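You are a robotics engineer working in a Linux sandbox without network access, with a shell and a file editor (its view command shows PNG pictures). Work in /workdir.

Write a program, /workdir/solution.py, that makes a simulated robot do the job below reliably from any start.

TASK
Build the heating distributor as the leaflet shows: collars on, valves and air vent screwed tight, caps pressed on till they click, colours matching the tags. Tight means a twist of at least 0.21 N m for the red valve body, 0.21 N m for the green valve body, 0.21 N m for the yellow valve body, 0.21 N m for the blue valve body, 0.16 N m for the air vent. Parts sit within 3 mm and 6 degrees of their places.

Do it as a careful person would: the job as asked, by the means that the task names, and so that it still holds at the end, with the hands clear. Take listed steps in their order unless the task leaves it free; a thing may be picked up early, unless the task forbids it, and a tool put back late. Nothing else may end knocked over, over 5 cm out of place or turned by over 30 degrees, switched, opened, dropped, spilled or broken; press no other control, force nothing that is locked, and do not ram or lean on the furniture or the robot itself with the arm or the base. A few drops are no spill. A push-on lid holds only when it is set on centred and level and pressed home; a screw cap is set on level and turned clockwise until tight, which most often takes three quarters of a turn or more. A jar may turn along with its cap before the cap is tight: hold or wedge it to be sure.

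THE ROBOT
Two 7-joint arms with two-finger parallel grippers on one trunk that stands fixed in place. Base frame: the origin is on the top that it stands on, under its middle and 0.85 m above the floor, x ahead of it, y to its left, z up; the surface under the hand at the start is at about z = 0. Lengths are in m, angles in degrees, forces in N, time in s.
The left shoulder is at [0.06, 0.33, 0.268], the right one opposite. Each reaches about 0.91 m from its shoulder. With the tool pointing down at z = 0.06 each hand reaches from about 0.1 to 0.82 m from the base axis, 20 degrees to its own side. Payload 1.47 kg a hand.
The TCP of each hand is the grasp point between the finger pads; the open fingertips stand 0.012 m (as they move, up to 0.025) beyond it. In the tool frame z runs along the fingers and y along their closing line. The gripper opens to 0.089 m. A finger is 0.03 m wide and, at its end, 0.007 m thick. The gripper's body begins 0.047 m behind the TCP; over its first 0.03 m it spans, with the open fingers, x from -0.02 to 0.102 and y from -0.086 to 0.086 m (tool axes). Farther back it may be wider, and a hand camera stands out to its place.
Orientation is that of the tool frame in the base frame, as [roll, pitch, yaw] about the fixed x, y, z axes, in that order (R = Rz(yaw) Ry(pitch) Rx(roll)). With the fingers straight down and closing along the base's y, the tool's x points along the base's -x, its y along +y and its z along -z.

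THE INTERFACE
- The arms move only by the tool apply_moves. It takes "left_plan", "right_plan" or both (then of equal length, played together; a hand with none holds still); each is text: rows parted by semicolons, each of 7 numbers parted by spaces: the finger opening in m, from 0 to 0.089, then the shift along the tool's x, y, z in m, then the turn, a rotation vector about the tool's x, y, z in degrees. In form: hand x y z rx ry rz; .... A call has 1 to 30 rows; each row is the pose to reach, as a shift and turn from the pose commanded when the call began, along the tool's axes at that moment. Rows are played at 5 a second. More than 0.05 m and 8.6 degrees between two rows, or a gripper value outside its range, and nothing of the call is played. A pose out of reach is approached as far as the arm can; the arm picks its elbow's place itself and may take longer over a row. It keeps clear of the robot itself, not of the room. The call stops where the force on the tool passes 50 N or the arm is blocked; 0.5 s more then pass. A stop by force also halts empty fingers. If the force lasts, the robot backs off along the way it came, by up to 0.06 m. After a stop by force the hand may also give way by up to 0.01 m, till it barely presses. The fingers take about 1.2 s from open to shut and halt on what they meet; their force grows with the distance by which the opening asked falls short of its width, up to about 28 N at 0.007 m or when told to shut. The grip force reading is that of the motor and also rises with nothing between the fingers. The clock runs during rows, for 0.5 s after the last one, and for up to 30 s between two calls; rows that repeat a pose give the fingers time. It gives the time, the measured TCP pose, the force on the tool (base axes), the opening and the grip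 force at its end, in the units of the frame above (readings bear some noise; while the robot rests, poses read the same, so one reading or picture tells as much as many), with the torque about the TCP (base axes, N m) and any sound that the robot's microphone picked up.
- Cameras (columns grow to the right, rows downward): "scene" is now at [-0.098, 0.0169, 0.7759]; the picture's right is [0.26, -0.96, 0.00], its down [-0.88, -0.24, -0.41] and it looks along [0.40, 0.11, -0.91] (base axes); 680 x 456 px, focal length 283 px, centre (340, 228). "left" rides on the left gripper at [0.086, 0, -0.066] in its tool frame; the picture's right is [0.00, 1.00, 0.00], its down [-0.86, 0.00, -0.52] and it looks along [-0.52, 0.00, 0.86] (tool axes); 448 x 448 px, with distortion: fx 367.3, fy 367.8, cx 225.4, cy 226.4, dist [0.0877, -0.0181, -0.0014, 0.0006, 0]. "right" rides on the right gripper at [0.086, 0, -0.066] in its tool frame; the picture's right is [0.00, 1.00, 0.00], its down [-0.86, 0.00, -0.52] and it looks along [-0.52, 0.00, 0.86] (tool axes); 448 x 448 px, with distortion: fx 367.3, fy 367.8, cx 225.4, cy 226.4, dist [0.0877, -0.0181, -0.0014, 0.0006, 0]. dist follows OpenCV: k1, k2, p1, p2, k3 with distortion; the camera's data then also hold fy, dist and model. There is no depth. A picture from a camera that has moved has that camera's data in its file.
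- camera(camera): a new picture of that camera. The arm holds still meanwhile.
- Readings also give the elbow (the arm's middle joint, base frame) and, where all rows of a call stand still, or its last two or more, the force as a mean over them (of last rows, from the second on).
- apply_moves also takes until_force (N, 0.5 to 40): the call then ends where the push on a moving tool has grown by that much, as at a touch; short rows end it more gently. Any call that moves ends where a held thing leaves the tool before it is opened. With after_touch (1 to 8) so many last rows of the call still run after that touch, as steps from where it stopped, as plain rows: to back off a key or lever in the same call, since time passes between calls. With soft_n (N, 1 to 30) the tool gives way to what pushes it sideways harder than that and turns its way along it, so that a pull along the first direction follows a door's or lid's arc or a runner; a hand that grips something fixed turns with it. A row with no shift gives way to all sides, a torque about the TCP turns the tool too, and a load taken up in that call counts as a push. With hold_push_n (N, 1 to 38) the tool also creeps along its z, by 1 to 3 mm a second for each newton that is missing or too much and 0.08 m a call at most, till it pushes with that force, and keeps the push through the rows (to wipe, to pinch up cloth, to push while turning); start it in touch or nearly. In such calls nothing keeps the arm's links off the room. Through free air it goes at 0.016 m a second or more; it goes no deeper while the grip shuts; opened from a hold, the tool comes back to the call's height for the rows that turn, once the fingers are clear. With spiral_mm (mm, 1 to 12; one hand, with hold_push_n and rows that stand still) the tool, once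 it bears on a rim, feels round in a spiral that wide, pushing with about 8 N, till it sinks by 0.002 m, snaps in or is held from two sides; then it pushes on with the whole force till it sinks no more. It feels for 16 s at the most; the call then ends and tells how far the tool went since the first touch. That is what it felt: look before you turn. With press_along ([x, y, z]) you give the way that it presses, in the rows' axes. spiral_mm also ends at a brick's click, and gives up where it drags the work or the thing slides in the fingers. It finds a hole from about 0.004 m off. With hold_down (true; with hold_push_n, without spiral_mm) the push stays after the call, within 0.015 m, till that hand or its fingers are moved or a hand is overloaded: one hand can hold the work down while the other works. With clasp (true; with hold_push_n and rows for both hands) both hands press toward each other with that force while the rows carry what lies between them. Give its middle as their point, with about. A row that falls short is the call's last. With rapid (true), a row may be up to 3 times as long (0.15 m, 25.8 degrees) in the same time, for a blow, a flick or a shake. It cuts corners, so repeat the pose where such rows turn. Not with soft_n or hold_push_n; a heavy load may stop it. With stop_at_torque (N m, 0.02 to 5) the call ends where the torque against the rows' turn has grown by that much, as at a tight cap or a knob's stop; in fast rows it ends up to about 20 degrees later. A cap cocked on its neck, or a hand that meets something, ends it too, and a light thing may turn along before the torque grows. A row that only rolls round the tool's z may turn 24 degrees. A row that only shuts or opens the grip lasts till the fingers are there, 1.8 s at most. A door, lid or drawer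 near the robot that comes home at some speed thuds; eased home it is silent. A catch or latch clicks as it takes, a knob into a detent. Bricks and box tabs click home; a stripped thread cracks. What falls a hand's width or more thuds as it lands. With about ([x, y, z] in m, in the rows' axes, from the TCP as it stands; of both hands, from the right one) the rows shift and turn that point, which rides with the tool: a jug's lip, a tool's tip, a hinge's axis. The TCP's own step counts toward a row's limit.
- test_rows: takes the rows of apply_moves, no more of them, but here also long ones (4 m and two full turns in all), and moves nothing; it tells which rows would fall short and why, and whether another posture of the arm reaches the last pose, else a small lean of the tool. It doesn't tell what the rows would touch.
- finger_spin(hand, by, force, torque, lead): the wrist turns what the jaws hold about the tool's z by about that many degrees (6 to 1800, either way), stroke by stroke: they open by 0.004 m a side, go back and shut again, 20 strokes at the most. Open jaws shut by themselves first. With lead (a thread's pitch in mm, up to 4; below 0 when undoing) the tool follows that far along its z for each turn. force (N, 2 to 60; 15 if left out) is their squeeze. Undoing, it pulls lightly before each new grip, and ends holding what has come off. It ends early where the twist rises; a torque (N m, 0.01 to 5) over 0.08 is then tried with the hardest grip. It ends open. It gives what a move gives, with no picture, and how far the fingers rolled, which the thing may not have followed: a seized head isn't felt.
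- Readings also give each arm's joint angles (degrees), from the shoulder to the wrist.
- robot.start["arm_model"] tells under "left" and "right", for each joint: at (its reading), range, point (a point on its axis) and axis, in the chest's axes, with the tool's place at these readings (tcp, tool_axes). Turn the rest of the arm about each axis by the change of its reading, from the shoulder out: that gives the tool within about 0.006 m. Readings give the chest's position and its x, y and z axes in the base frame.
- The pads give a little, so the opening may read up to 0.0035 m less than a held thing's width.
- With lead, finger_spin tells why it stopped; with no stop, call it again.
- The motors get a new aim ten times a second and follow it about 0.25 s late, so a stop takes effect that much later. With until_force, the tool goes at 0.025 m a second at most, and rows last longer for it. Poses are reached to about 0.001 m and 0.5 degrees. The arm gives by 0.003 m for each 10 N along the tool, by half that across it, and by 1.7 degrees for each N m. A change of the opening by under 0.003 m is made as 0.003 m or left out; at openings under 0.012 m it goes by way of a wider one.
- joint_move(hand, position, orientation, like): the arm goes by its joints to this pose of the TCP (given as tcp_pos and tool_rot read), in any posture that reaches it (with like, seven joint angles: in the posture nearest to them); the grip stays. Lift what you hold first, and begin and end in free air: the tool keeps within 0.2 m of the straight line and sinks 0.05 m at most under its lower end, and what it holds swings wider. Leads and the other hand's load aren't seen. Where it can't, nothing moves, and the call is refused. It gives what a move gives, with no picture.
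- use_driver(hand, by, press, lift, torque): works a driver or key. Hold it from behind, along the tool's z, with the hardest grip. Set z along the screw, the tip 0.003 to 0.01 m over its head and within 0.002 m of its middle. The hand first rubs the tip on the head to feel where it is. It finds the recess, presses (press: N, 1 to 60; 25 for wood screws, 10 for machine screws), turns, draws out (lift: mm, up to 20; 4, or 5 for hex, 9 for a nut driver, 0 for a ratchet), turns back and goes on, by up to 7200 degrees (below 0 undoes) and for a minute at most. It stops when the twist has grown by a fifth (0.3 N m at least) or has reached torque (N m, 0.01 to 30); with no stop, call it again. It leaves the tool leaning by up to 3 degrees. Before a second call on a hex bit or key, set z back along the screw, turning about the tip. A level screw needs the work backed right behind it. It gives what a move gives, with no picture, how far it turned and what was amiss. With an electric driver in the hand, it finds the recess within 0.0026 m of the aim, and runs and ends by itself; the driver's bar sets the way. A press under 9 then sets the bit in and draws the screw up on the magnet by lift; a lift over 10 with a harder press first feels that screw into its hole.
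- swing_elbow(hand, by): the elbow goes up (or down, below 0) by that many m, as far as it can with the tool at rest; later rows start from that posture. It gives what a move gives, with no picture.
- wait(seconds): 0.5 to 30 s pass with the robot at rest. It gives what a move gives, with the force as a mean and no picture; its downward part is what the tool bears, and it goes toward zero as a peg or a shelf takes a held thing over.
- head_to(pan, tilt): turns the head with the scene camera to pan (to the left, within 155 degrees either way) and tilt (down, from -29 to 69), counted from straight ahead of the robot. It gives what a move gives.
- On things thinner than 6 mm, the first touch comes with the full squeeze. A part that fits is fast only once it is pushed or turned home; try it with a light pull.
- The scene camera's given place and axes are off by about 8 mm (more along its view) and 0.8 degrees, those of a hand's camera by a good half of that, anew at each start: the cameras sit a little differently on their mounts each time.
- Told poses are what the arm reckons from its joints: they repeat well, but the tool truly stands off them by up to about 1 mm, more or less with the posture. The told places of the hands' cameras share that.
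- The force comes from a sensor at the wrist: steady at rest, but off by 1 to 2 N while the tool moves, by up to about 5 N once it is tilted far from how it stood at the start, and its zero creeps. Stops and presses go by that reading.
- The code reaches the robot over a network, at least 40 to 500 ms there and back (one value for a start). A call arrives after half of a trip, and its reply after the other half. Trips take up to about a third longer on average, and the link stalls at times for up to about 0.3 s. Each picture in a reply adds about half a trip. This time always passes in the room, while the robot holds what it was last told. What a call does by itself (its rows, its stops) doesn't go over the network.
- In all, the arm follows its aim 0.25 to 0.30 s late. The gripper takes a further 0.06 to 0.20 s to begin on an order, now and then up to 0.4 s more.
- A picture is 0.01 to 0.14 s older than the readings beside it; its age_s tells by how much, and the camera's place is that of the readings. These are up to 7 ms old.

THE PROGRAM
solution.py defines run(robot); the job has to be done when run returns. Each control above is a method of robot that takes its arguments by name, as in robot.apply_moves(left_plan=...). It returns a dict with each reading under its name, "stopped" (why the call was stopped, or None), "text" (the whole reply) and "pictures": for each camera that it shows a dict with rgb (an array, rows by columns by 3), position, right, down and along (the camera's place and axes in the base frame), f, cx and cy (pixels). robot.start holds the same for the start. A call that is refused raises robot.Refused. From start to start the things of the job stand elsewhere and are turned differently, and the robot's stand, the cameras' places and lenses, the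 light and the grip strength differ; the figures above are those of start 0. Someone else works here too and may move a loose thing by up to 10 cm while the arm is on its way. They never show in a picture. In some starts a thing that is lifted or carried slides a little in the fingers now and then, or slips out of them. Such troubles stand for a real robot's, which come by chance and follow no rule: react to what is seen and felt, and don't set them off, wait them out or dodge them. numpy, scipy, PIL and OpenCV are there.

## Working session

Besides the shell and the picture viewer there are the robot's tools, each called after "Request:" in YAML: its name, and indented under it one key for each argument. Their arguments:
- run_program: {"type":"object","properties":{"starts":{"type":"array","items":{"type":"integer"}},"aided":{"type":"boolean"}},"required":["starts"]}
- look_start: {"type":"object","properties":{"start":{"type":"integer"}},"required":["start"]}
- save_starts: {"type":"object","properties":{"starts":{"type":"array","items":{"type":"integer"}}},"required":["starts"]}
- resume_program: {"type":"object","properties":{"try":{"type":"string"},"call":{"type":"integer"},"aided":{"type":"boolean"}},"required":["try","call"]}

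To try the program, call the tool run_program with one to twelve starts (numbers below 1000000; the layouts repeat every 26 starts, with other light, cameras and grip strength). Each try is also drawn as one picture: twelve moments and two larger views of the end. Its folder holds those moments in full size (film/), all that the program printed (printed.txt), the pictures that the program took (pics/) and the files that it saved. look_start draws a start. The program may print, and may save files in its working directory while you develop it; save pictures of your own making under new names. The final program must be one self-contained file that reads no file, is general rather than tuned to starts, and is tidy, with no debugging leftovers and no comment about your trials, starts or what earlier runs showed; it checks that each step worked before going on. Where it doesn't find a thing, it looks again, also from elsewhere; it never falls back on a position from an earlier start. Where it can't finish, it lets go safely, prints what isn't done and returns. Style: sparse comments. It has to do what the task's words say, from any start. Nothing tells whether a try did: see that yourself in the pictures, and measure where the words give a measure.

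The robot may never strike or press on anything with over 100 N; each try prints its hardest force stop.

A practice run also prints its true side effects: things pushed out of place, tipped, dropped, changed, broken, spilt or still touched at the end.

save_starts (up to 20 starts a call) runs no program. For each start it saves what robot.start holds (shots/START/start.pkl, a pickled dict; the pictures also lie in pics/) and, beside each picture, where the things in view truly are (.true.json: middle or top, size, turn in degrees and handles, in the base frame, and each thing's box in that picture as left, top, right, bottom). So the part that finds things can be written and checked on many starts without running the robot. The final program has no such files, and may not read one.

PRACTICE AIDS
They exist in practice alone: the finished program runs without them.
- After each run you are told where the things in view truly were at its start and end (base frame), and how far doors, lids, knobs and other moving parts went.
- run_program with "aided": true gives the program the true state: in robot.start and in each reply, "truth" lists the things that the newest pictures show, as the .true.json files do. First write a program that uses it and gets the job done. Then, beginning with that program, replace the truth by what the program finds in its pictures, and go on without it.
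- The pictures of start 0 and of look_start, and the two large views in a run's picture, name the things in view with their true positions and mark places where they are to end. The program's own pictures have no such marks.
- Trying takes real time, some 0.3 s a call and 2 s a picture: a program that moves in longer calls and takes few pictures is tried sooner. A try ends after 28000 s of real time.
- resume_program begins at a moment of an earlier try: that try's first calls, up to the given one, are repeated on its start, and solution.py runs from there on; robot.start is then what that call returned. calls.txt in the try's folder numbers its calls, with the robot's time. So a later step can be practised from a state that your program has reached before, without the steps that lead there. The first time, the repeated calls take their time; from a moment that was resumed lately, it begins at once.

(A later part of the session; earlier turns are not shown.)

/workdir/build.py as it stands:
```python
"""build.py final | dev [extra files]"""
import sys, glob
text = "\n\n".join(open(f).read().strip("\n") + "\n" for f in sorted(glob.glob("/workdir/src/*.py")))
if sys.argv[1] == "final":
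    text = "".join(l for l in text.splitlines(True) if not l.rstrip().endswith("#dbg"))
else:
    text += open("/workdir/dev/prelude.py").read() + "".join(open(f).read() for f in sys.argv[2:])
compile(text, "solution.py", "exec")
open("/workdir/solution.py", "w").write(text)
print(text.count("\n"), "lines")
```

```bash
cd /workdir && ls runs | tr '\n' ' '; echo; ls -t dev | tr '\n' ' '; echo; ls -t /tmp/*.py | tr '\n' ' '; echo; for r in $(ls -d runs/*start{12,38,64,90} 2>/dev/null); do echo "== $r"; head -c 900 $r/printed.txt; done
```

```text
002_start1 004_start1 005_start1 006_start1 007_start1 008_start1 009_start1 010_start0 010_start13 011_start11 011_start16 011_start2 011_start20 011_start3 011_start5 011_start7 011_start9 012_start2 013_start2 014_start13 015_start1 016_start1 016_start7 017_start1 018_start1 018_start16 018_start3 018_start7 019_start3 019_start7 020_start28 020_start38 020_start39 021_start0 022_start26 022_start46 022_start54 022_start64 023_start64 024_start64 025_start64 026_start64 027_start26 028_start27 028_start31 028_start33 028_start40 028_start42 028_start51 029_start26 030_start29 030_start30 030_start32 030_start34 030_start35 030_start36 030_start37 030_start41 031_start37 032_start43 032_start44 032_start45 032_start47 032_start48 032_start49 032_start50 032_start90 033_start48 
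graspstats.py t_cover.py dry.py touches.py t_caps.py lib.py mkresume.py fake.py sum.py prof.py prelude.py t_find5.py sub.py raw.py t_dims2.py t_find4.py t_find3.py t_find2.py t_find1.py gt.pkl t_truth.py t_parts.py t_bar.py t_dims.py room.py logged.py collect.py chk_balls.py dump.py base.py ortho.py calib.py mont.py 
/tmp/t22.py /tmp/xr.py /tmp/xu.py /tmp/t21.py /tmp/t20.py /tmp/xs.py /tmp/e.py /tmp/t13.py /tmp/t18.py /tmp/t17.py /tmp/t16.py /tmp/t15.py /tmp/xd.py /tmp/t14.py /tmp/t12.py /tmp/t11.py /tmp/t10.py /tmp/a.py /tmp/sol_022.py /tmp/t9.py /tmp/t8.py /tmp/t7.py /tmp/t6.py /tmp/t5.py /tmp/t4.py /tmp/x1.py /tmp/t3.py /tmp/t2.py /tmp/t1.py 
== runs/020_start38
the left arm was stopped on its way; trying again
the fingers can't get at the collar; trying again
the fingers can't get at the collar; trying again
the fingers can't get at the collar; trying again
the fingers can't get at the collar; trying again
the fingers can't get at the collar; trying again
the fingers can't get at the collar; trying again
the fingers can't get at the collar; trying again
the fingers can't get at the collar; trying again
the fingers can't get at the collar; trying again
Not done: collar, collar, red valve, green valve, yellow valve, blue valve, air vent, red cap, green cap, yellow cap, blue cap
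== runs/022_start64
the left arm was stopped on its way; trying again
Not done: collar, red valve, green valve, yellow valve, blue valve, air vent, red cap, green cap, yellow cap, blue cap
== runs/023_start64
start [381.3 510.3  30.4] [-179.8, 0.0, 90.1] [-0.5, -0.4, 0.6] [0.0, 0.03, -0.01] 0.0308 None []
down [381.3 510.3  30.4] [-179.8, 0.0, 90.1] [-3.1, -1.4, 7.3] [-0.05, 0.08, -0.03] 0.0308 None []
0 [379.8 510.5  30. ] [175.8, 0.1, 90.0] [1.6, -0.9, 2.6] [-0.06, 0.49, 0.03] 0.0313 None []
1 [377.1 510.7  31.5] [170.9, 0.0, 90.0] [0.5, -1.8, 5.6] [-0.09, 0.64, 0.04] 0.0315 None []
2 [375.  510.7  32.7] [166.1, 0.0, 89.8] [-1.4, -1.5, 11.1] [-0.08, 0.69, -0.06] 0.032 None []
3 [371.3 511.2  38.1] [159.5, 0.2, 90.0] [-0.7, -0.7, 2.1] [0.01, -0.06, -0.01] 0.0 stopped in row 2 (left hand): the held thing left the tool; the commanded pose is now the measured one []
4 [369.1 511.   38.2] [154.3, 0.2, 89.9] [-0.3, 0.0, -0.2] [-0.01, -0.05, -0.03] 0.0 None []
5 [366.4 511.6  39.4] [149.3, 0.4, 89.9] [-0.3, 0.1, -0.1] [-0.02, -0.05, -0.02] 0.0 None []
6 [362.7 511.1  39.4] [144.5, -0.1, 90.0] [-0.== runs/024_start64
start [381.3 510.3  30.4] [-0.5, -0.4, 0.6] [0.0, 0.03, -0.01] 0.0308 R [ 303.8 -599.1  362.3] [0.2, 0.4, 0.3] None []
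over [381.1 510.4  30.4] [-1.5, -0.3, 0.7] [-0.01, 0.06, 0.0] 0.0308 R [362.5 328.5 233.5] [-0.2, 0.4, 0.5] None []
near [381.3 510.3  30.4] [-1.1, -0.4, 0.1] [0.02, 0.0, -0.02] 0.0308 R [362.  407.6  82.9] [0.0, 0.2, 0.3] None []
touch [381.3 510.5  30.3] [-0.3, 0.7, 0.2] [-0.02, 0.02, -0.03] 0.0308 R [363.3 408.3  33. ] [0.3, 0.5, 1.0] stopped in row 22 (right hand): the force on the tool changed by as much as was asked; the commanded pose now lies on the row's line, as far along as the tool got []
press [381.3 510.9  30.3] [0.3, 2.7, 0.1] [-0.02, 0.0, -0.02] 0.0308 R [363.1 408.8  32.9] [-2.8, -7.1, 14.0] None []
0 [381.2 511.2  30.3] [2.9, 4.3, -6.8] [0.02, -0.06, 0.01] 0.0308 R [362.9 409.3  33. ] [-2.7, -6.5, 13.9] None []
1 [380.6 511.5  30.7] [3.5, 6.1, -10.8] [0== runs/025_start64
start [381.3 510.3  30.4] [-0.5, -0.4, 0.6] [0.0, 0.03, -0.01] 0.0308 R [ 303.8 -599.1  362.3] [0.2, 0.4, 0.3] None []
over [381.1 510.4  30.4] [-1.5, -0.3, 0.7] [-0.01, 0.06, 0.0] 0.0308 R [362.5 328.5 233.5] [-0.2, 0.4, 0.5] None []
near [381.3 510.3  30.4] [-1.5, -0.5, 0.9] [0.01, 0.0, -0.03] 0.0308 R [363.5 407.8  84.9] [0.1, 0.2, 0.9] None []
touch [381.4 510.5  30.3] [-0.6, 0.5, 0.1] [0.0, -0.04, -0.02] 0.0308 R [363.1 408.3  33. ] [0.1, 0.3, 1.0] stopped in row 22 (right hand): the force on the tool changed by as much as was asked; the commanded pose now lies on the row's line, as far along as the tool got []
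press [381.9 512.5  30.3] [1.5, 6.0, 0.4] [0.06, 0.0, -0.03] 0.0308 R [363.9 410.2  33. ] [-4.9, -13.6, 26.7] None []
more [382.  512.8  30.3] [1.9, 6.0, 0.2] [0.14, 0.03, -0.02] 0.0308 R [364.  410.3  33. ] [-5.6, -14.6, 29.5] None []
more [382.3 513.3  30.3] [2.2, 7.4, -0.1== runs/026_start64
start [381.3 510.3  30.4] [-0.5, -0.4, 0.6] [0.0, 0.03, -0.01] 0.0308 0.3 None
over [381.1 510.4  30.4] [-1.5, -0.3, 0.7] [-0.01, 0.06, 0.0] 0.0308 0.5 None
near [381.3 510.3  30.4] [-1.5, -0.5, 0.9] [0.01, 0.0, -0.03] 0.0308 0.9 None
touch [381.4 510.5  30.3] [-0.6, 0.5, 0.1] [0.0, -0.04, -0.02] 0.0308 1.0 stopped in row 22 (right hand): the force on the tool changed by as much as was asked; the commanded pose now lies on the row's line, as far along as the tool got
press [381.9 512.4  30.3] [1.3, 5.7, 0.0] [0.07, -0.03, -0.03] 0.0308 26.6 None
0 [381.8 512.7  30.3] [4.5, 7.0, -6.9] [0.11, -0.04, 0.01] 0.0308 26.2 None
1 [380.8 513.6  30.4] [4.3, 9.9, -12.4] [0.14, -0.14, 0.1] 0.0308 25.9 None
[2.5 0.  0. ] [381.6 513.6  30.9] [2.7, 8.0, -10.0] [0.19, -0.32, 0.11] 0.0308 25.6 None
[-5. -0. -0.] [379.8 513.3  31.7] [4.0, 9.3, -8.4] [0.18, 0.17, -0.15] 0.0308 25.6 None
[2.5 0.  0. ] [380.== runs/032_start90
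the collar is caught on something; trying again
a collar is jammed on something and can't be lifted by itself
Not done: collar, red valve, green valve, yellow valve, blue valve, air vent, red cap, green cap, yellow cap, blue cap
```

```bash
cd /workdir && for r in 024 025 026; do echo "== $r"; cut -c1-150 runs/${r}_start64/printed.txt | tail -n +5 | awk 'NR<14 || NR%4==0' | head -34; done; sed -n '/^def run/,$p' runs/026_start64/solution.py | tail -42 | cut -c1-200
```

```text
== 024
press [381.3 510.9  30.3] [0.3, 2.7, 0.1] [-0.02, 0.0, -0.02] 0.0308 R [363.1 408.8  32.9] [-2.8, -7.1, 14.0] None []
0 [381.2 511.2  30.3] [2.9, 4.3, -6.8] [0.02, -0.06, 0.01] 0.0308 R [362.9 409.3  33. ] [-2.7, -6.5, 13.9] None []
1 [380.6 511.5  30.7] [3.5, 6.1, -10.8] [0.12, -0.07, 0.08] 0.0308 R [362.4 409.7  33.3] [-2.9, -5.7, 14.1] None []
2 [380.4 511.6  31.6] [3.1, 5.7, -11.6] [0.13, -0.09, 0.08] 0.0308 R [362.4 409.5  33.7] [-3.1, -5.9, 14.7] None []
3 [379.9 511.4  34. ] [3.3, 5.8, -13.1] [0.15, -0.1, 0.09] 0.0308 R [362.2 409.6  35.1] [-3.3, -6.6, 16.0] None []
4 [379.4 512.   35.8] [3.7, 5.9, -14.0] [0.16, -0.09, 0.11] 0.0308 R [362.2 409.7  35.9] [-4.1, -7.2, 17.2] None []
5 [379.5 511.7  37. ] [2.8, 7.2, -14.6] [0.22, -0.1, 0.03] 0.0308 R [361.9 409.8  36.6] [-4.3, -7.8, 18.0] None []
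6 [379.3 511.8  39.5] [2.8, 7.4, -15.4] [0.23, -0.09, 0.05] 0.0308 R [361.9 410.   38. ] [-4.5, -8.4, 19.4] None []
7 [379.5 511.7  40.9] [2.8, 8.0, -16.2] [0.23, -0.07, 0.01] 0.0308 R [362.1 409.8  39. ] [-4.9, -9.2, 20.4] None []
8 [379.3 511.5  42.8] [3.3, 7.9, -16.5] [0.25, -0.11, 0.04] 0.0308 R [362.2 410.   39.9] [-5.0, -10.1, 21.6] None []
== 025
press [381.9 512.5  30.3] [1.5, 6.0, 0.4] [0.06, 0.0, -0.03] 0.0308 R [363.9 410.2  33. ] [-4.9, -13.6, 26.7] None []
more [382.  512.8  30.3] [1.9, 6.0, 0.2] [0.14, 0.03, -0.02] 0.0308 R [364.  410.3  33. ] [-5.6, -14.6, 29.5] None []
more [382.3 513.3  30.3] [2.2, 7.4, -0.1] [0.09, 0.03, -0.02] 0.0308 R [363.9 410.8  32.8] [-5.1, -16.3, 32.5] None []
more [382.5 513.8  30.4] [2.3, 8.3, -0.1] [0.15, -0.01, -0.03] 0.0308 R [364.3 411.4  32.6] [-6.1, -18.6, 35.9] None []
more [382.4 514.   30.3] [2.4, 9.1, 0.1] [0.12, -0.03, -0.02] 0.0308 R [364.4 411.6  32.5] [-6.8, -19.5, 38.9] None []
0 [382.4 513.9  30.3] [4.6, 10.4, -6.8] [0.23, -0.06, -0.01] 0.0308 R [364.4 411.6  32.5] [-6.8, -19.7, 38.8] None []
1 [382.1 514.3  30.4] [7.2, 12.3, -13.2] [0.27, -0.08, 0.02] 0.0308 R [364.2 412.2  32.8] [-6.7, -18.5, 38.4] None []
2 [380.9 514.6  31.5] [7.4, 13.9, -16.7] [0.25, -0.13, -0.01] 0.0308 R [363.6 413.   32.8] [-6.7, -17.3, 38.1] None []
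3 [380.2 514.6  32.3] [6.9, 12.4, -22.2] [0.28, -0.14, -0.03] 0.0308 R [363.1 413.4  32.8] [-6.6, -16.1, 37.7] None []
4 [379.8 513.9  34.4] [6.0, 11.6, -21.4] [0.26, -0.15, -0.06] 0.0308 R [362.7 413.5  32.8] [-6.7, -15.5, 37.6] None []
5 [379.1 513.5  36.2] [6.4, 11.1, -22.7] [0.18, -0.17, -0.05] 0.0308 R [362.4 413.9  32.8] [-6.9, -14.7, 37.4] None []
6 [378.9 513.1  37.4] [5.8, 10.5, -22.9] [0.11, -0.13, -0.07] 0.0308 R [362.4 413.9  32.8] [-6.9, -14.3, 37.2] None []
7 [381.  510.6  46.4] [-0.4, -0.1, -0.1] [0.01, -0.07, -0.02] 0.0 R [367.1 416.2  33.1] [-0.1, 0.0, 1.0] stopped in row 2 (left hand): the held thing 
rock [381.2 510.2  46.7] [-0.4, -0.1, -0.1] [0.01, -0.05, -0.02] 0.0 R [367.3 416.6  32.9] [0.0, 0.0, 1.0] None []
== 026
press [381.9 512.4  30.3] [1.3, 5.7, 0.0] [0.07, -0.03, -0.03] 0.0308 26.6 None
0 [381.8 512.7  30.3] [4.5, 7.0, -6.9] [0.11, -0.04, 0.01] 0.0308 26.2 None
1 [380.8 513.6  30.4] [4.3, 9.9, -12.4] [0.14, -0.14, 0.1] 0.0308 25.9 None
[2.5 0.  0. ] [381.6 513.6  30.9] [2.7, 8.0, -10.0] [0.19, -0.32, 0.11] 0.0308 25.6 None
[-5. -0. -0.] [379.8 513.3  31.7] [4.0, 9.3, -8.4] [0.18, 0.17, -0.15] 0.0308 25.6 None
[2.5 0.  0. ] [380.5 513.3  32. ] [1.7, 7.3, -5.3] [0.23, -0.29, -0.03] 0.0308 25.8 None
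pull [380.5 513.3  32.1] [5.1, 9.0, -12.1] [0.22, -0.21, 0.02] 0.0308 25.7 None
[0 5 0] [380.7 511.4  32.4] [4.2, 8.7, -15.0] [0.15, -0.1, -0.06] 0.0308 25.5 None
[  0 -10   0] [380.1 514.8  33. ] [1.2, 8.3, -10.6] [0.1, -0.16, -0.1] 0.0308 25.2 None
[0 5 0] [379.8 512.8  33.2] [1.5, 8.3, -10.7] [0.15, -0.08, -0.11] 0.0308 25.2 None
[0 0 6] [379.8 511.5  33.7] [1.2, 5.1, -9.6] [0.08, -0.16, 0.15] 0.0304 25.0 None
[  0   0 -12] [380.5 510.1  34. ] [1.4, 0.8, -7.5] [-0.02, 0.01, -0.33] 0.0308 23.8 None
[0 0 6] [380.7 510.1  34.5] [0.4, 0.8, -8.4] [-0.06, -0.11, 0.28] 0.0308 23.5 None
[-8  0  0] [379.4 510.4  36.7] [2.4, 1.3, -10.1] [-0.01, 0.21, -0.02] 0.0308 23.0 None
[  0 -20   0] [380.6 514.5  39.2] [-3.7, 0.5, -2.1] [0.03, -0.08, -0.05] 0.0308 22.8 None
def run(robot):
    def show(t,r): print(t,np.round(np.array(r['left_tcp_pos'])*1e3,1),r['left_contact_force'],r['left_ft_torque'],r['left_opening'],r['right_contact_force'][2],r['stopped']); return r
    show('start',robot.start)
    robot.apply_moves(right_plan="0 0 0 0 0 0 0")
    rot=[-180.0,35.0,-120.0]; R=Rotation.from_euler('xyz',rot,degrees=True).as_matrix()
    robot.joint_move(hand='right',position=[0.33,-0.1,0.36],orientation=[180,10,-150],like=[20,10,0,100,-30,60,-146])
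    p=np.array([0.3628,0.4076,0.0331]); a=p+(0,-0.08,0.2)
    show('over',robot.joint_move(hand='right',position=a.tolist(),orientation=rot,like=[34.0,36.0,40.0,89.0,-45.0,33.0,-146.0]))
    def rows(d,n): return ';'.join('0 %f %f %f 0 0 0'%tuple(R.T@d*k/n) for k in range(1,n+1))
    show('near',robot.apply_moves(right_plan=rows(np.array([0,0.08,-0.15]),8)))
    show('touch',robot.apply_moves(right_plan=rows(np.array([0,0,-0.055]),22),until_force=6))
    r=show('press',robot.apply_moves(right_plan=rows(np.array([0,0,-0.024]),16),until_force=34))
    for i in range(2):
        r=show(i,robot.apply_moves(left_plan="0 0 0 -0.001 0 0 0;0 0 0 -0.002 0 0 0"))
    for v in ((2.5,0,0),(0,5,0),(0,0,6),(4,0,0),(0,10,0),(0,0,14)):
        for sign in (1,-2,1):
            w=np.array(v)*sign
            r=show(str(w),robot.apply_moves(left_plan=';'.join('0 0 0 0 %f %f %f'%tuple(w*k/4) for k in (1,2,3,4)),about=[0,0,0.022]))
            if r['stopped']: break
        if r['stopped']: break
        if r['left_contact_force'][2]>-10: r=show('pull',robot.apply_moves(left_plan="0 0 0 -0.001 0 0 0;0 0 0 -0.002 0 0 0"))
    show('wait',robot.wait(seconds=2))
    robot.camera(camera='left'); robot.camera(camera='scene')
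```

```bash
cd /workdir && sed -n 1,54p src/d_shape.py; cat src/e_see.py
```

```text
# ---------------------------------------------------------------- shapes

COLOURS = ("red", "green", "yellow", "blue")
STUD_X = (-0.095, -0.037, 0.021, 0.079)
VENT_X = 0.131
FEET_X = (-0.0655, 0.1065)
TUBE_Z, BOSS_Z, STUD_Z, VENT_STUD_Z = 0.042, 0.066, 0.088, 0.08


class Prism:
    """A convex piece between two rings of corners, with points along its edges."""

    def __init__(self, paint, lower, upper, smooth=False):
        self.paint, self.corners = paint, np.vstack([lower, upper])
        after = lambda ring: np.roll(ring, -1, 0)
        sides = unit(np.cross(after(lower) - lower, upper - lower))
        top = unit(np.cross(lower[1] - lower[0], lower[2] - lower[1]))
        self.normals = np.vstack([sides, top, -top])
        self.levels = (self.normals * np.vstack([lower, upper[0], lower[0]])).sum(1)
        lid = np.tile(top, (len(lower), 1))
        a, b = np.vstack([lower, upper, lower]), np.vstack([after(lower), after(upper), upper])
        faces = np.stack([np.vstack([sides] * 3), np.vstack([-lid, lid, np.roll(sides, 1, 0)])], 1)
        length = np.linalg.norm(b - a, axis=1)
        counts = np.ceil(length / max(0.0025, length.max() / 60)).astype(int)
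        edge = np.repeat(np.arange(len(a)), counts)
        share = np.concatenate([(np.arange(n) + 0.5) / n for n in counts])
        self.points = a[edge] + share[:, None] * (b - a)[edge]
        self.steps, self.faces = ((b - a) / counts[:, None])[edge], faces[edge]
        self.soft = smooth & (edge >= 2 * len(lower))

    def hides(self, points, eye):
        room = self.levels - 0.0003 - points @ self.normals.T
        rate = (eye - points) @ self.normals.T
        t = room / np.where(np.abs(rate) < 1e-9, 1e-9, rate)
        return np.where(rate <= -1e-9, t, 0).max(1).clip(0) < np.where(rate > -1e-9, t, 1).min(1)


def rod(paint, width, z0, z1, frame=Pose(), sides=0, top=None):
    """Round, or with flat sides this far apart, one of them facing x."""
    count = sides or 24
    angles = (np.arange(count) + 0.5) * 2 * np.pi / count
    scale = 0.5 / np.cos(np.pi / count) ** (1 if sides else 0.67)
    rings = [frame(np.c_[w * scale * np.cos(angles), w * scale * np.sin(angles), np.full(count, z)])
             for w, z in ((width, z0), (top or width, z1))]
    return Prism(paint, *rings, smooth=not sides)


def slab(paint, low, high, frame=Pose()):
    ring = [(low[0], low[1]), (high[0], low[1]), (high[0], high[1]), (low[0], high[1])]
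    return Prism(paint, *(frame([(*xy, z) for xy in ring]) for z in (low[2], high[2])))


class Shape:
    """The prisms whose edges show and, where they differ, those that hide what lies behind."""
# ---------------------------------------------------------------- pictures


def nudge(x):
    """A pose from a shift and a rotation vector in degrees."""
    return Pose(x[:3], turn(x[3:6], 1))


def ramp(value, none, full):
    return np.clip((value - none) / (full - none), 0, 1)


class Mount:
    """How a hand's camera truly sits, against its told place."""

    def __init__(self):
        self.fix, self.measured = Pose(), False


class View:
    def __init__(self, picture, mount):
        self.mount, self.rgb = mount, picture["rgb"]
        axes = np.array([picture[name] for name in ("right", "down", "along")]).T
        self.told = Pose(picture["position"], Rotation.from_matrix(axes).as_matrix())
        self.focal, self.centre = vec(picture["f"], picture.get("fy", picture["f"])), vec(picture["cx"], picture["cy"])
        self.dist = np.array(picture.get("dist", np.zeros(5)), float)
        self.free = np.zeros(self.rgb.shape[:2], np.uint8)
        self.free[3:-3, 3:-3] = 1

    @property
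    def pose(self):
        return self.told @ self.mount.fix

    @cached_property
    def edges(self):
        """Edge strength against that round about, as a vector at twice the angle of the edge's normal."""
        image = cv2.GaussianBlur(self.rgb.astype(np.float32), (0, 0), 0.7)
        image = image @ np.float32([[0.33, 1.2, 0.5], [0.34, -1.2, 0.5], [0.33, 0, -1]])
        gx, gy = (cv2.Sobel(image, -1, *order, scale=0.125) for order in ((1, 0), (0, 1)))
        xx, xy, yy = (cv2.GaussianBlur((a * b).sum(2), (0, 0), 0.6) for a, b in ((gx, gx), (gx, gy), (gy, gy)))
        level = cv2.GaussianBlur(xx + yy, (0, 0), 4) + 2 * np.median(xx + yy) + 0.5
        return np.float32(np.dstack([xx - yy, 2 * xy]) / level[..., None])

    @cached_property
    def paints(self):
        """How much each pixel looks like each paint, from 0 to 1."""
        image = cv2.GaussianBlur(self.rgb, (0, 0), 0.9)
        size = int(self.scale(self.on_plane(self.centre, 0)) * 0.08 / 8) * 2 + 1
        ground = cv2.resize(cv2.medianBlur(image[::4, ::4].copy(), int(np.clip(size, 9, 61))), image.shape[1::-1])
        (hue, strength, light), (_, ground_strength, ground_light) = (
            cv2.split(cv2.cvtColor((np.float32(i) + 3) / 258, cv2.COLOR_RGB2HSV)) for i in (image, ground))
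        shade = np.log(light / ground_light)

        def coloured(middle, width, weakest):
            return ramp(np.abs(wrap(hue - middle)), width + 8, width) * ramp(strength, weakest, weakest + 0.12)

        gold = coloured(46, 11, 0.22)
        blue = np.maximum(coloured(222, 10, 0.3), coloured(226, 8, ground_strength + 0.05))
        glare = ramp(light, 0.88, 0.97) * ramp(np.abs(hue - 52), 30, 20) * ramp(strength, 0.04, 0.14)
        differs = np.maximum(ramp(np.abs(shade), 0.08, 0.25), ramp(ground_strength - strength, 0.04, 0.11))
        return dict(red=coloured(-4, 11, 0.17), green=coloured(145, 22, 0.14), blue=blue, yellow=gold, brass=np.maximum(gold, glare),
                    black=ramp(shade, -0.15, -0.45) * ramp(strength, 0.42, 0.3), steel=differs * ramp(strength, 0.32, 0.22))

    def pixels(self, local):
        """Where points given in the camera's frame show."""
        xy = (local[..., :2] / np.maximum(local[..., 2:], 0.01)).clip(-1.2, 1.2)
        x, y, (k1, k2, p1, p2, k3) = xy[..., 0], xy[..., 1], self.dist
        r = x * x + y * y
        g = 1 + r * (k1 + r * (k2 + r * k3))
        bent = np.stack([x * g + 2 * p1 * x * y + p2 * (r + 2 * x * x), y * g + 2 * p2 * x * y + p1 * (r + 2 * y * y)], -1)
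        return bent * self.focal + self.centre

    def project(self, points):
        return self.pixels(self.pose.inverse(points))

    def on_plane(self, uv, z):
        xy = cv2.undistortPoints(((uv - self.centre) / self.focal).reshape(1, 1, 2), np.eye(3), self.dist)
        pose = self.pose
        ray = pose.R @ np.r_[xy.ravel(), 1]
        return pose.p + ray * (z - pose.p[2]) / min(ray[2], -0.05)

    def scale(self, point):
        """Pixels to the metre at the point."""
        return self.focal[0] / max(self.pose.inverse(point)[2], 0.03)

    def block(self, balls):
        """Marks what lies behind these balls as unseen."""
        local = self.pose.inverse(balls[:, :3])
        for uv, depth, radius in zip(self.pixels(local), local[:, 2], balls[:, 3]):
            if depth > 0.03 and np.abs(uv - self.centre).max() < 400:
                cv2.circle(self.free, tuple(map(int, uv)), int(1.15 * self.focal[0] * radius / depth + 5), 0, -1)

    def shows(self, uv):
        return sample(self.free, uv, cv2.INTER_NEAREST) > 0


def sample(image, uv, method=cv2.INTER_LINEAR):
    grid = np.float32(uv if uv.ndim == 3 else uv[:, None])
    values = cv2.remap(image, grid, None, method)
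    return values if uv.ndim == 3 else values[:, 0]


def edge_profiles(view, shape, local, offsets):
    """The shape's visible edge points and, across each, how much the picture looks like such an edge."""
    points, steps = shape.outline(local.inverse.p)
    uv = view.pixels(local(points))
    tangent = view.pixels(local(points + steps)) - uv
    length = np.linalg.norm(tangent, axis=1)
    keep = view.shows(uv) & (length > 0.3) if len(uv) else []
    if np.sum(keep) < 5:
        return None
    points, uv, normal = points[keep], uv[keep], unit(tangent[keep])[:, ::-1] * (1, -1)
    across = uv[:, None] + offsets[:, None] * normal[:, None]
    double = np.c_[normal[:, 0] ** 2 - normal[:, 1] ** 2, 2 * normal[:, 0] * normal[:, 1]]
    response = np.einsum("nkj,nj->nk", sample(view.edges, across), double).clip(0) * view.shows(across)
    return points, uv, normal, np.minimum(length[keep], 6) / 6, response


def fit(shape, views, place, spread, blurs, start=None):
    """Lays the shape's edges on those of the views; place(x) is its pose in each camera's frame."""
    spread = np.array(spread, float)
    x = np.zeros(len(spread)) if start is None else np.array(start, float)
    for blur in blurs:
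        offsets = np.linspace(-1, 1, 29) * (3 * blur + 1)
        poses, probes = place(x), [place(x + 0.01 * d) for d in np.diag(spread)]
        slopes, weights, responses = [], [], []
        for i, view in enumerate(views):
            found = edge_profiles(view, shape, poses[i], offsets)
            if found:
                points, uv, normal, weight, response = found
                slopes.append(np.stack([((view.pixels(p[i](points)) - uv) * normal).sum(1) * 100 for p in probes], 1))
                weights.append(weight)
                responses.append(response ** 2)
        if not slopes:
            break
        J, weight, response = map(np.concatenate, (slopes, weights, responses))
        step = np.zeros(len(x))
        for _ in range(6):
            window = np.exp(-0.5 * ((offsets - (J @ step)[:, None]) / blur) ** 2) + 1e-9
            mass = (window * response).sum(1) + 1e-9
            trust = weight * mass / (mass + 0.7 * window.sum(1)) / (blur ** 2 + 1) * 0.3
            aim = (window * response) @ offsets / mass
            step = np.linalg.solve(J.T @ (J * trust[:, None]) + np.eye(len(x)), J.T @ (trust * aim) - x / spread)
        x = x + step * spread
    return x


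def agreement(shape, view, pose):
    """The share of the shape's visible edges that the picture bears out."""
    found = edge_profiles(view, shape, view.pose.inverse @ pose, vec(-0.6, 0, 0.6))
    return np.average(np.minimum(found[4].max(1) / 1.5, 1), weights=found[3]) if found else 0.0


def stencil(prisms, pose, project):
    """The corner of the patch that the prisms cover, and where each paint shows in it."""
    corners = [pose(prism.corners) for prism in prisms]
    drawn = np.split(project(np.vstack(corners)), np.cumsum([len(c) for c in corners])[:-1])
    corner = np.floor(np.vstack(drawn).min(0)).astype(int)
    patch = np.zeros(np.ceil(np.vstack(drawn).max(0) - corner + 1).astype(int)[::-1], np.uint8)
    paints = sorted({prism.paint for prism in prisms})
    for i in np.argsort([c[:, 2].max() for c in corners]):
        hull = cv2.convexHull(np.int32((drawn[i] - corner) * 16))
        cv2.fillConvexPoly(patch, hull, paints.index(prisms[i].paint) + 1, shift=4)
    return corner, {paint: np.float32(patch == i + 1) for i, paint in enumerate(paints)}


def window(image, corner, size):
    """A piece of the image, filled up with zeros beyond its borders."""
    return cv2.warpAffine(image, np.float32([[1, 0, -corner[0]], [0, 1, -corner[1]]]), tuple(map(int, size)), flags=cv2.INTER_NEAREST)


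def peaks(image, apart, least, most):
    image, found = image.copy(), []
    while len(found) < most:
        _, height, _, where = cv2.minMaxLoc(image)
        if height < least:
            break
        found.append(vec(*where))
        cv2.circle(image, where, int(apart), float(least) - 1, -1)
    return found
```

```bash
cd /workdir && cat src/f_find.py
```

```text
# ---------------------------------------------------------------- finding things

WORK_X, WORK_Y = (0.0, 0.41), (-0.85, 1.0)
TRAY_HALF, TRAY_FLOOR, TRAY_RIM = vec(0.145, 0.09), 0.004, 0.012


def tray_rims():
    (x, y), rims = TRAY_HALF, []
    for side in (-1, 1):
        rims += [(vec(-x + 0.008, side * (y - 0.002) - 0.002, 0), vec(x - 0.008, side * (y - 0.002) + 0.002, TRAY_RIM)),
                 (vec(side * (x - 0.002) - 0.002, -y + 0.008, 0), vec(side * (x - 0.002) + 0.002, y - 0.008, TRAY_RIM))]
    return rims


TRAY = Shape([slab("tray", *rim) for rim in tray_rims()])


def on_table(x, y, yaw):
    return Pose((x, y, 0), turn(Z, yaw))


def fit_flat(shape, views, pose, blurs, spread=(0.008, 0.008, 3)):
    """The pose, shifted and turned on the table to fit the views."""
    x = fit(shape, views, lambda x: [v.pose.inverse @ pose @ on_table(*x) for v in views], spread, blurs)
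    return pose @ on_table(*x)


class Plan:
    """The work area as a map, laid together from several views."""

    STEP = 0.003

    def __init__(self, z):
        xs, ys = (np.arange(low - 0.17, high + 0.2, self.STEP) for low, high in (WORK_X, WORK_Y))
        self.grid = np.dstack([*np.meshgrid(xs, ys), np.full((len(ys), len(xs)), z)])

    def lay(self, views, layer):
        total, count = 0, 1e-3
        for view in views:
            uv = view.project(self.grid)
            seen = np.float32(view.shows(uv))[..., None]
            total, count = total + layer(view, uv) * seen, count + seen
        return np.float32(total / count)

    def matches(self, layers, template, yaws, most):
        """The best places of a template, which is drawn for each yaw about its own middle."""
        found = []
        for yaw in yaws:
            drawn = template(yaw)
            score = cv2.matchTemplate(layers, drawn, cv2.TM_CCORR)
            for u, v in peaks(score, 0.04 / self.STEP, 0, most):
                middle = self.grid[int(v) + len(drawn) // 2, int(u) + len(drawn) // 2]
                found.append((score[int(v), int(u)], on_table(*middle[:2], yaw)))
        return [pose for _, pose in sorted(found, key=lambda entry: -entry[0])]


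def distinct(poses, most, apart, degrees):
    kept = []
    for pose in poses:
        if all(flat_distance(pose.p, k.p) > apart or turn_between(pose, k) > degrees for k in kept):
            kept.append(pose)
            if len(kept) == most:
                break
    return kept


def viewing(views, point, margin=230):
    return [v for v in views if np.abs(v.project(point) - v.centre).max() < margin]


def find_bar(shape, views):
    """The bar's likeliest pose in these views, and how well it fits."""
    plan, size = Plan(TUBE_Z), 113

    def layer(view, uv):
        paints = view.paints
        tags = np.max([paints[colour] for colour in ("red", "green", "blue")], 0)
        return sample(cv2.GaussianBlur(np.dstack([paints["brass"] - 0.35, tags - 0.15]), (0, 0), 1.5), uv)

    def template(yaw):
        corner, masks = stencil(shape.solid, on_table(0, 0, yaw), lambda p: p[:, :2] / plan.STEP + size // 2)
        tags = sum(mask for paint, mask in masks.items() if paint in COLOURS)
        brass, tags, whole = (window(mask, -corner, (size, size)) for mask in (masks["brass"], tags, sum(masks.values())))
        around = cv2.dilate(whole, np.ones((11, 11))) - whole
        return np.dstack([brass - around * brass.sum() / around.sum(), 2 * tags])

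    best = (None, 0)
    for pose in distinct(plan.matches(plan.lay(views, layer), template, range(0, 360, 5), 2), 5, 0.03, 25):
        near = viewing(views, pose.p, 300)
        if near:
            pose = fit_flat(shape, near, pose, (9, 6, 4, 3, 2, 1.5), (0.015, 0.015, 5))
            quality = max(agreement(shape, v, fit_flat(shape, [v], pose, (3, 2, 1.2))) for v in near)
            best = max(best, (pose, quality), key=lambda entry: entry[1])
    return best


def find_trays(views):
    plan, size = Plan(0.008), 121

    def layer(view, uv):
        picture = View(dict(rgb=sample(cv2.GaussianBlur(view.rgb, (0, 0), 1), uv), position=np.zeros(3),
                            right=X, down=Y, along=Z, f=1, cx=0, cy=0), None)
        return picture.edges / (1 + np.linalg.norm(picture.edges, axis=2, keepdims=True))

    def template(yaw):
        drawn, R = np.zeros((size, size, 2), np.float32), turn(Z, yaw)[:2, :2]
        corners = (vec((1, 1), (-1, 1), (-1, -1), (1, -1)) * (TRAY_HALF - 0.002)) @ R.T / plan.STEP + size // 2
        for a, b in zip(corners, np.roll(corners, 1, 0)):
            double = np.radians(2 * bearing(b - a) + 180)
            cv2.line(drawn, np.int32(a * 16), np.int32(b * 16), (np.cos(double), np.sin(double)), 2, shift=4)
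        return cv2.GaussianBlur(drawn, (0, 0), 0.8)

    trays = []
    for pose in distinct(plan.matches(plan.lay(views, layer), template, range(0, 180, 3), 3), 5, 0.12, 360):
        near = viewing(views, pose.p, 300)
        if near:
            pose = fit_flat(TRAY, near, pose, (4, 3, 2, 1.5, 1.2))
            trays.append((np.mean([agreement(TRAY, v, pose) for v in viewing(near, pose.p) or near]), pose))
    return sorted(trays, key=lambda entry: -entry[0])


def resting(kind):
    """The ways a part can rest with its middle over the origin, each with the yaws that look different."""
    middle = Pose((0, 0, -kind.height / 2))
    ways = [(Pose(), [0])]
    if kind.mouth:
        ways.append((kind.end_for_end, [0]))
    if kind is not COLLAR:
        ways.append((Pose((0, 0, kind.width / 2), turn(Y, 90)) @ middle, range(0, 360, 15)))
    return ways


class Part:
    def __init__(self, kind, pose, merit=0.0):
        self.kind, self.pose, self.merit = kind, pose, merit
        self.failed, self.handled, self.snags = [], 0, 0

    @property
    def middle(self):
        return self.pose((0, 0, self.kind.height / 2))

    def balls(self, radius):
        end = min(0.013, self.kind.height / 2)
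        return moved_balls(self.pose, np.array([(0, 0, z, radius) for z in np.linspace(end, self.kind.height - end, 3)]))

    def solids(self):
        return [cylinder(width / (1.8 if more[:1] == [6] else 2), z0, z1, self.pose) for _, width, z0, z1, *more in self.kind.pieces]

    def overlaps(self, other):
        return ball_gap(self.balls(0.011)[None], other.balls(0.011)[None])[0] < 0


def share(layer, corner, mask):
    return (window(layer, corner, mask.shape[::-1]) * mask).sum() / (mask.sum() + 1)


def judge(view, kind, pose, evidence):
    """How well the picture bears out a part at this pose; above zero it is believed."""
    corner, masks = stencil(kind.shape.solid, pose, view.project)
    whole = sum(masks.values())
    if share(evidence["open"], corner, whole) < 0.85:
        return -1
    # A standing cap that is cut off looks like one that lies.
    if kind.mouth and pose.axis[2] < 0.5 and share(view.free, corner - 9, cv2.dilate(np.pad(whole, 9), np.ones((10, 10)))) < 0.97:
        return -1
    paints = {paint: share(evidence[paint], corner, mask) for paint, mask in masks.items()}
    merit = agreement(kind.shape, view, pose) + 0.6 * agreement(kind.tip, view, pose) + 0.4 * np.mean(list(paints.values()))
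    if kind.colour:
        merit += 0.6 * min(paints[kind.colour], 0)
    if kind.mouth:
        merit += cap_faces(view, kind, pose, corner, whole)
    return merit - {"collar": 1.1, "air vent": 0.95, "valve": 0.9, "cap": 1.35}[kind.sort]


def cap_faces(view, kind, pose, corner, whole):
    """Speaks for a cap whose mouth shows where it should, and against one with edges that are not its ribs."""
    plain, merit = cv2.erode(whole, np.ones((3, 3)), borderValue=0), 0
    points, steps = kind.shape.outline(pose.inverse(view.pose.p))
    for a, b in zip(*(view.project(pose(points + k * steps)) - corner for k in (-0.5, 0.5))):
        cv2.line(plain, np.int32(a + 0.5), np.int32(b + 0.5), 0, 4)
    facing = unit(pose.p - view.pose.p) @ pose.axis
    if facing > 0.1:
        mouth = cv2.convexHull(np.int32(view.project(pose(kind.mouth.points)) - corner + 0.5))
        cv2.polylines(cv2.fillConvexPoly(plain, mouth, 0), [mouth], True, 0, 4)
        merit = ramp(facing, 0.1, 0.3) * 0.8 * (agreement(kind.mouth, view, pose) - 0.6)
    edges = window(view.edges, corner, whole.shape[::-1])
    strength = np.linalg.norm(edges, axis=2)
    if abs(pose.axis[2]) < 0.5:
        ribs = np.radians(2 * bearing(np.diff(view.project(pose(np.outer((0, kind.height), Z))), axis=0)[0]))
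        strength, merit = (strength + edges @ np.float32([np.cos(ribs), np.sin(ribs)])) / 2, merit - 0.12
    return merit - (np.minimum(strength, 2) ** 2 * plain).sum() / (plain.sum() + 1)


def guess_poses(view, kind, spot, floor, evidence):
    """Rough poses for a part of this kind near a spot in the picture."""
    centre = view.on_plane(spot, 0.02)
    centre[2] = floor(centre)
    reach, guesses = int(0.022 * view.scale(centre)), []
    for way, yaws in resting(kind):
        for yaw in yaws:
            pose = Pose(centre, turn(Z, yaw)) @ way
            corner, masks = stencil(kind.shape.solid, pose, view.project)
            score = sum(cv2.matchTemplate(window(evidence[paint], corner - reach, np.add(mask.shape[::-1], 2 * reach)), mask, cv2.TM_CCORR)
                        for paint, mask in masks.items())
            _, height, _, shift = cv2.minMaxLoc(score)
            middle = Part(kind, pose).middle
            moved = view.on_plane(view.project(middle) + shift - reach, middle[2])
            moved[2] += floor(moved) - centre[2]
            guesses.append((height, pose + (moved - middle)))
    least = -0.1 * (0.03 * view.scale(centre)) ** 2
    standing = [pose for height, pose in guesses if abs(pose.axis[2]) > 0.5 and height > 2 * least]
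    lying = [pose for height, pose in sorted(guesses, key=lambda guess: -guess[0]) if abs(pose.axis[2]) < 0.5 and height > least]
    return standing + distinct(lying[:1] + [pose @ kind.end_for_end for pose in lying[:1]] + lying, 10 if kind.mouth else 3, 1, 25 if kind.mouth else 40)


def fit_part(view, kind, guess, evidence):
    middle, lying, parts = Part(kind, guess).middle, abs(guess.axis[2]) < 0.5, []
    blur = view.scale(middle) * 0.002
    for roll in (0, 30) if kind.pitch and (kind is VENT or not lying) else (0,):
        def place(x):
            return Pose(middle + (x[0], x[1], 0), turn(Z, x[2])) @ (guess + -middle) @ Pose(R=turn(Z, roll + x[3]))

        x = fit(kind.shape, [view], lambda x: [view.pose.inverse @ place(x)], (0.004, 0.004, 12 if lying else 0.1, 15 if kind.pitch else 0.1),
                (max(blur, 2), max(0.7 * blur, 1.5), 1.3, 1))
        parts.append(Part(kind, place(x), judge(view, kind, place(x), evidence)))
    return max(parts, key=lambda part: part.merit)


def find_parts(view, kinds, floor, taken, known):
    """The loose parts of these kinds that show, leaving out what the prisms in taken cover."""
    visible = view.free.copy()
    for prism in taken:
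        cv2.fillConvexPoly(visible, cv2.convexHull(np.int32(view.project(prism))), 0)
    visible = np.float32(cv2.erode(visible, np.ones((5, 5))))
    evidence = {paint: (2 * likeness - 1) * visible for paint, likeness in view.paints.items()} | {"open": visible}
    size = max(int(0.022 * view.scale(view.on_plane(view.centre, 0.02))), 3)
    guesses = [(part.kind, part.pose) for part in known if part.kind in kinds and viewing([view], part.middle, 200)]
    for kind in kinds:
        paint = kind.colour or kind.pieces[0][0]
        span = int(1.35 * size) if kind is COLLAR else size
        near, wide = (cv2.blur(view.paints[paint] * visible, (n, n)) for n in (span, 4 * size))
        for spot in peaks(near - wide, 1.3 * size, 0.15, 10 if kind.colour in (None, "yellow") else 4):
            if WORK_X[0] < view.on_plane(spot, 0.02)[0] < WORK_X[1] + 0.01:
                guesses += [(kind, pose) for pose in guess_poses(view, kind, spot, floor, evidence)]
    fits, parts = [fit_part(view, *guess, evidence) for guess in guesses], []
    # The gleam along the air vent can pass for its outline.
    for part, shift in product([part for part in fits if part.kind is VENT and part.merit > -0.35], (-0.0035, 0.0035)):
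        aside = unit(np.cross(part.pose.axis, view.pose.p - part.middle) * vec(1, 1, 0))
        fits.append(fit_part(view, VENT, part.pose + shift * aside, evidence))
    for part in sorted(fits, key=lambda part: -part.merit):
        if part.merit > -0.12 and part.middle[0] < WORK_X[1] and not any(part.overlaps(other) for other in parts):
            parts.append(part)
    return parts
```

```bash
cd /workdir && python3 build.py final && awk 'length>120{n++} length>130{m++} END{print n,m}' solution.py && for f in src/*.py; do awk -v f=$(basename $f) 'length>125 && !/#dbg$/{print f":"FNR": "$0}' $f; done; python3 -m pyflakes solution.py 2>&1 | head; grep -n "dbg\|LOG\|CALLS" solution.py
```

```text
1957 lines
52 19
c_move.py:161:             steps = path[-1] + (facing[0][0] - path[-1]) * self.random.uniform(-0.1, 0.5, (12, 1)) + self.random.normal(size=(12, 7)) * 14
c_move.py:243:         gap = np.min([clearance(hand, solids), ball_gap(body, np.concatenate(links[:2], 1)), ball_gap(body, self.other.balls) - 0.008], 0)
d_shape.py:123: VENT = Kind("air vent", None, [("steel", 0.024, 0, 0.017, 6), ("steel", 0.03, 0.017, 0.046), ("steel", 0.03, 0.046, 0.0495, 0, 0.022),
d_shape.py:125: VALVES = {c: Kind("valve", c, [("brass", 0.0277, 0, 0.0167, 6), (c, 0.027, 0.0167, 0.0333), (c, 0.027, 0.0333, 0.0346, 0, 0.0245),
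e_see.py:61:         return dict(red=coloured(-4, 11, 0.17), green=coloured(145, 22, 0.14), blue=blue, yellow=gold, brass=np.maximum(gold, glare),
e_see.py:169:     return cv2.warpAffine(image, np.float32([[1, 0, -corner[0]], [0, 1, -corner[1]]]), tuple(map(int, size)), flags=cv2.INTER_NEAREST)
f_find.py:147:         return [cylinder(width / (1.8 if more[:1] == [6] else 2), z0, z1, self.pose) for _, width, z0, z1, *more in self.kind.pieces]
f_find.py:164:     if kind.mouth and pose.axis[2] < 0.5 and share(view.free, corner - 9, cv2.dilate(np.pad(whole, 9), np.ones((10, 10)))) < 0.97:
f_find.py:203:             score = sum(cv2.matchTemplate(window(evidence[paint], corner - reach, np.add(mask.shape[::-1], 2 * reach)), mask, cv2.TM_CCORR)
f_find.py:212:     lying = [pose for height, pose in sorted(guesses, key=lambda guess: -guess[0]) if abs(pose.axis[2]) < 0.5 and height > least]
f_find.py:213:     return standing + distinct(lying[:1] + [pose @ kind.end_for_end for pose in lying[:1]] + lying, 10 if kind.mouth else 3, 1, 25 if kind.mouth else 40)
f_find.py:223:         x = fit(kind.shape, [view], lambda x: [view.pose.inverse @ place(x)], (0.004, 0.004, 12 if lying else 0.1, 15 if kind.pitch else 0.1),
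g_bench.py:74:         solids += [box(low - (0.001, 0.001, 0), high + (0.001, 0.001, 0), tray) for tray in self.trays for low, high in tray_rims()]
g_bench.py:75:         solids += [box((-0.156, -0.031, 0), (0.156, 0.049, 0.053), self.bar), box((-0.156, -0.018, 0), (0.156, 0.018, BOSS_Z), self.bar)]
g_bench.py:77:         solids += [cylinder(0.009, BOSS_Z, STUD_Z, self.bar @ Pose((x, 0, 0))) for x in (*STUD_X, VENT_X) if x not in without]
g_bench.py:105:         shape = kind.shape if kind is not COLLAR else Shape(kind.shape.prisms, kind.shape.solid + [rod("brass", 0.018, 0, 0.022)])
g_bench.py:110:             x = fit(shape, [view], lambda x: [view.pose.inverse @ place(x)], (0.0005, 0.0005, 0.003, 15 if kind.pitch else 0.1), (6, 4, 2.5, 1.5, 1))
g_bench.py:115:         wall = [(seat.pose @ Pose(R=turn(Z, facing + a)))((0.015, 0, z)) for a in range(-50, 51, 20) for z in (0.003, 0.005, 0.007)]
g_bench.py:116:         there = sample(view.paints["black"], view.project(self.bar(wall))).mean() > 0.22 if kind is COLLAR else quality > 0.48
g_bench.py:164:         grid = vec(*((x, y, 0.01, 0.034) for x in np.arange(0.17, 0.37, 0.025) for y in np.arange(np.min(ends), np.max(ends), 0.025)))
g_bench.py:195:         styles = [(0, 0, 0), (12, 0, 30), (-12, 0, 30)] + [(0, shift, 2500 * abs(shift)) for shift in (-0.008, -0.004, 0.004, 0.008)]
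g_bench.py:223:         yield Grasp(pinch(middle, floor + lowest, kind.height, bearing(axis) + side, 0), kind.height, 170 + 3000 * lowest, False)
h_job.py:76:             for heading, distance, dip in ((-75, 0.27, 75), (-15, 0.23, 58), (45, 0.23, 60), (105, 0.27, 80), (160, 0.27, 70), (15, 0.32, 85)):
h_job.py:78:                     view = self.peer(arm, bench.bar.p + TUBE_Z * Z, distance, dip, outward + side * heading + vec(-15, 0, 15))
h_job.py:237:             tolls += taker.strain(approaches([then[i] for i in good], [ends[i](held.middle) for i in good], bench.aloft), solids)
h_job.py:287:             arm.travel(arm.ways([[over(yaw, CLEAR_Z + 0.012), over(yaw, seat.start)] for yaw in yaws], solids, bench.aloft, tolls), bench.aloft)
h_job.py:333:             belief *= 0.02 + (ramp(off, 0.0006, 0.0014) * ramp(off, 0.003, 0.002) if foot[2] < seat.entry - 0.0007 else ramp(off, 0.001, 0.0022))
h_job.py:561:     for (slip, spread), roll in product(((0, (0.0015, 0.0006, 1)), (0, (0.003, 0.003, 5)), (0.005, (0.003, 0.003, 5))), rolls):
h_job.py:563:             return Pose(middle + (x[0], x[1], x[2] + slip), turn(Y, x[3])) @ (held.pose + -middle) @ Pose(R=turn(Z, roll + x[4]))
h_job.py:565:         x = fit(kind.shape, [view], lambda x: [local @ place(x)], (spread[0], 0.001, *spread[1:], 15 if kind.pitch else 0.1), (7, 5, 3, 2, 1.3, 1))
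h_job.py:584:     print("Not done: " + ", ".join(undone or ["everything"]) if undone or not job.bench.seats else "The distributor is built.")
python3.13: No module named pyflakes
```

```bash
cd /workdir && cp solution.py /tmp/sol_before_tidy.py && for f in src/*.py; do awk -v f=$(basename $f) 'length>120 && length<=125 && !/#dbg$/{print f":"FNR": "$0}' $f; done; cat dev/sub.py
```

```text
b_arm.py:94:             along(shoulder, upper, 0.056, [(0, 0.04), (0, 0.095), (0.2, 0.08), (0.4, 0.04), (0.55, 0), (0.75, 0)], side[1]),
b_arm.py:136:             step = np.degrees(J @ np.linalg.solve(J.transpose(0, 2, 1) @ J + 2e-4 * np.eye(6), error[:, :, None]))[..., 0]
c_move.py:80:         q = vec(0, -35, 0, 120, 0, 85, 0) + np.outer(self.random.uniform(-75, 75, len(index)), (1, 0, -0.8, 0, -0.5, 0, 0))
c_move.py:111:         cost = (np.linalg.norm((track[0] - self.q) * self.WEIGHTS, axis=1) * 0.3 + np.broadcast_to(tolls, len(paths))[index]
c_move.py:144:             legs = (np.linspace(a, b, int(np.abs((b - a) * self.WEIGHTS).max() / 2.5) + 3) for a, b in zip(stops, stops[1:]))
d_shape.py:77:         foot = np.array([turn(Z, angle + a)[:, 0] * w / 2 for a, w in ((-17, width), (17, width), (17, bore), (-17, bore))])
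e_see.py:62:                     black=ramp(shade, -0.15, -0.45) * ramp(strength, 0.42, 0.3), steel=differs * ramp(strength, 0.32, 0.22))
e_see.py:70:         bent = np.stack([x * g + 2 * p1 * x * y + p2 * (r + 2 * x * x), y * g + 2 * p2 * x * y + p1 * (r + 2 * y * y)], -1)
f_find.py:83:         brass, tags, whole = (window(mask, -corner, (size, size)) for mask in (masks["brass"], tags, sum(masks.values())))
f_find.py:144:         return moved_balls(self.pose, np.array([(0, 0, z, radius) for z in np.linspace(end, self.kind.height - end, 3)]))
f_find.py:167:     merit = agreement(kind.shape, view, pose) + 0.6 * agreement(kind.tip, view, pose) + 0.4 * np.mean(list(paints.values()))
g_bench.py:41:     ranked = sorted((sum(votes[i, c] / weights[i] for i, c in enumerate(order)), order) for order in permutations(range(4)))
g_bench.py:143:             if view.shows(view.project(around)).all() and not any(part.overlaps(s) and s.kind is part.kind for s in seen):
g_bench.py:165:         gap = clearance(grid[:, None], self.solids() + [cylinder(0.035, 0, 0.05, Pose(spot)) for spot in self.cluttered])
g_bench.py:218:         slants = [(0, 0)] + [(15, 0), (-15, 0), (0, 14), (0, -14), (8, 12), (8, -12), (-8, 12), (-8, -12)] * (lowest < 0.005)
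h_job.py:63:                 view = self.peer(self.nearest(bench.bar.p)[0], bench.bar.p, distance, 62, facing + np.arange(-45, 46, 15))
h_job.py:127:             if view.shows(view.project(bench.bar(np.outer(np.linspace(-0.15, 0.15, 10), X) + TUBE_Z * Z))).mean() > 0.45:
h_job.py:151:                     tolls = vec(*(grasp.toll for grasp in batch)) + 15 * min(part.handled, 4) * arm.random.random(len(batch))
h_job.py:227:         options = [(Pose(spot, turn(Z, yaw)) @ tool, gap) for spot, gap in bench.free_spots() for yaw in range(0, 360, 20)]
h_job.py:438:         lows = [Pose(bench.bar((seat.x, 0, tips + fingertip(opening))), tool_axes(heading)) for heading in range(0, 360, 15)]
h_job.py:557:     """Finds how the part sits between the fingers, and tells whether that is clear; a slip has to fit better by lead."""
def sub(f,a,b,n=1):
    f='/workdir/src/'+f if not f.startswith('/') else f
    s=open(f).read(); assert s.count(a)>=1,(f,a); assert n==0 or s.count(a)==1,(f,'many',a); open(f,'w').write(s.replace(a,b))
def between(f,a,b,new):
    f='/workdir/src/'+f; s=open(f).read(); i=s.index(a); j=s.index(b,i+1) if b else len(s); open(f,'w').write(s[:i]+new+s[j:])
```

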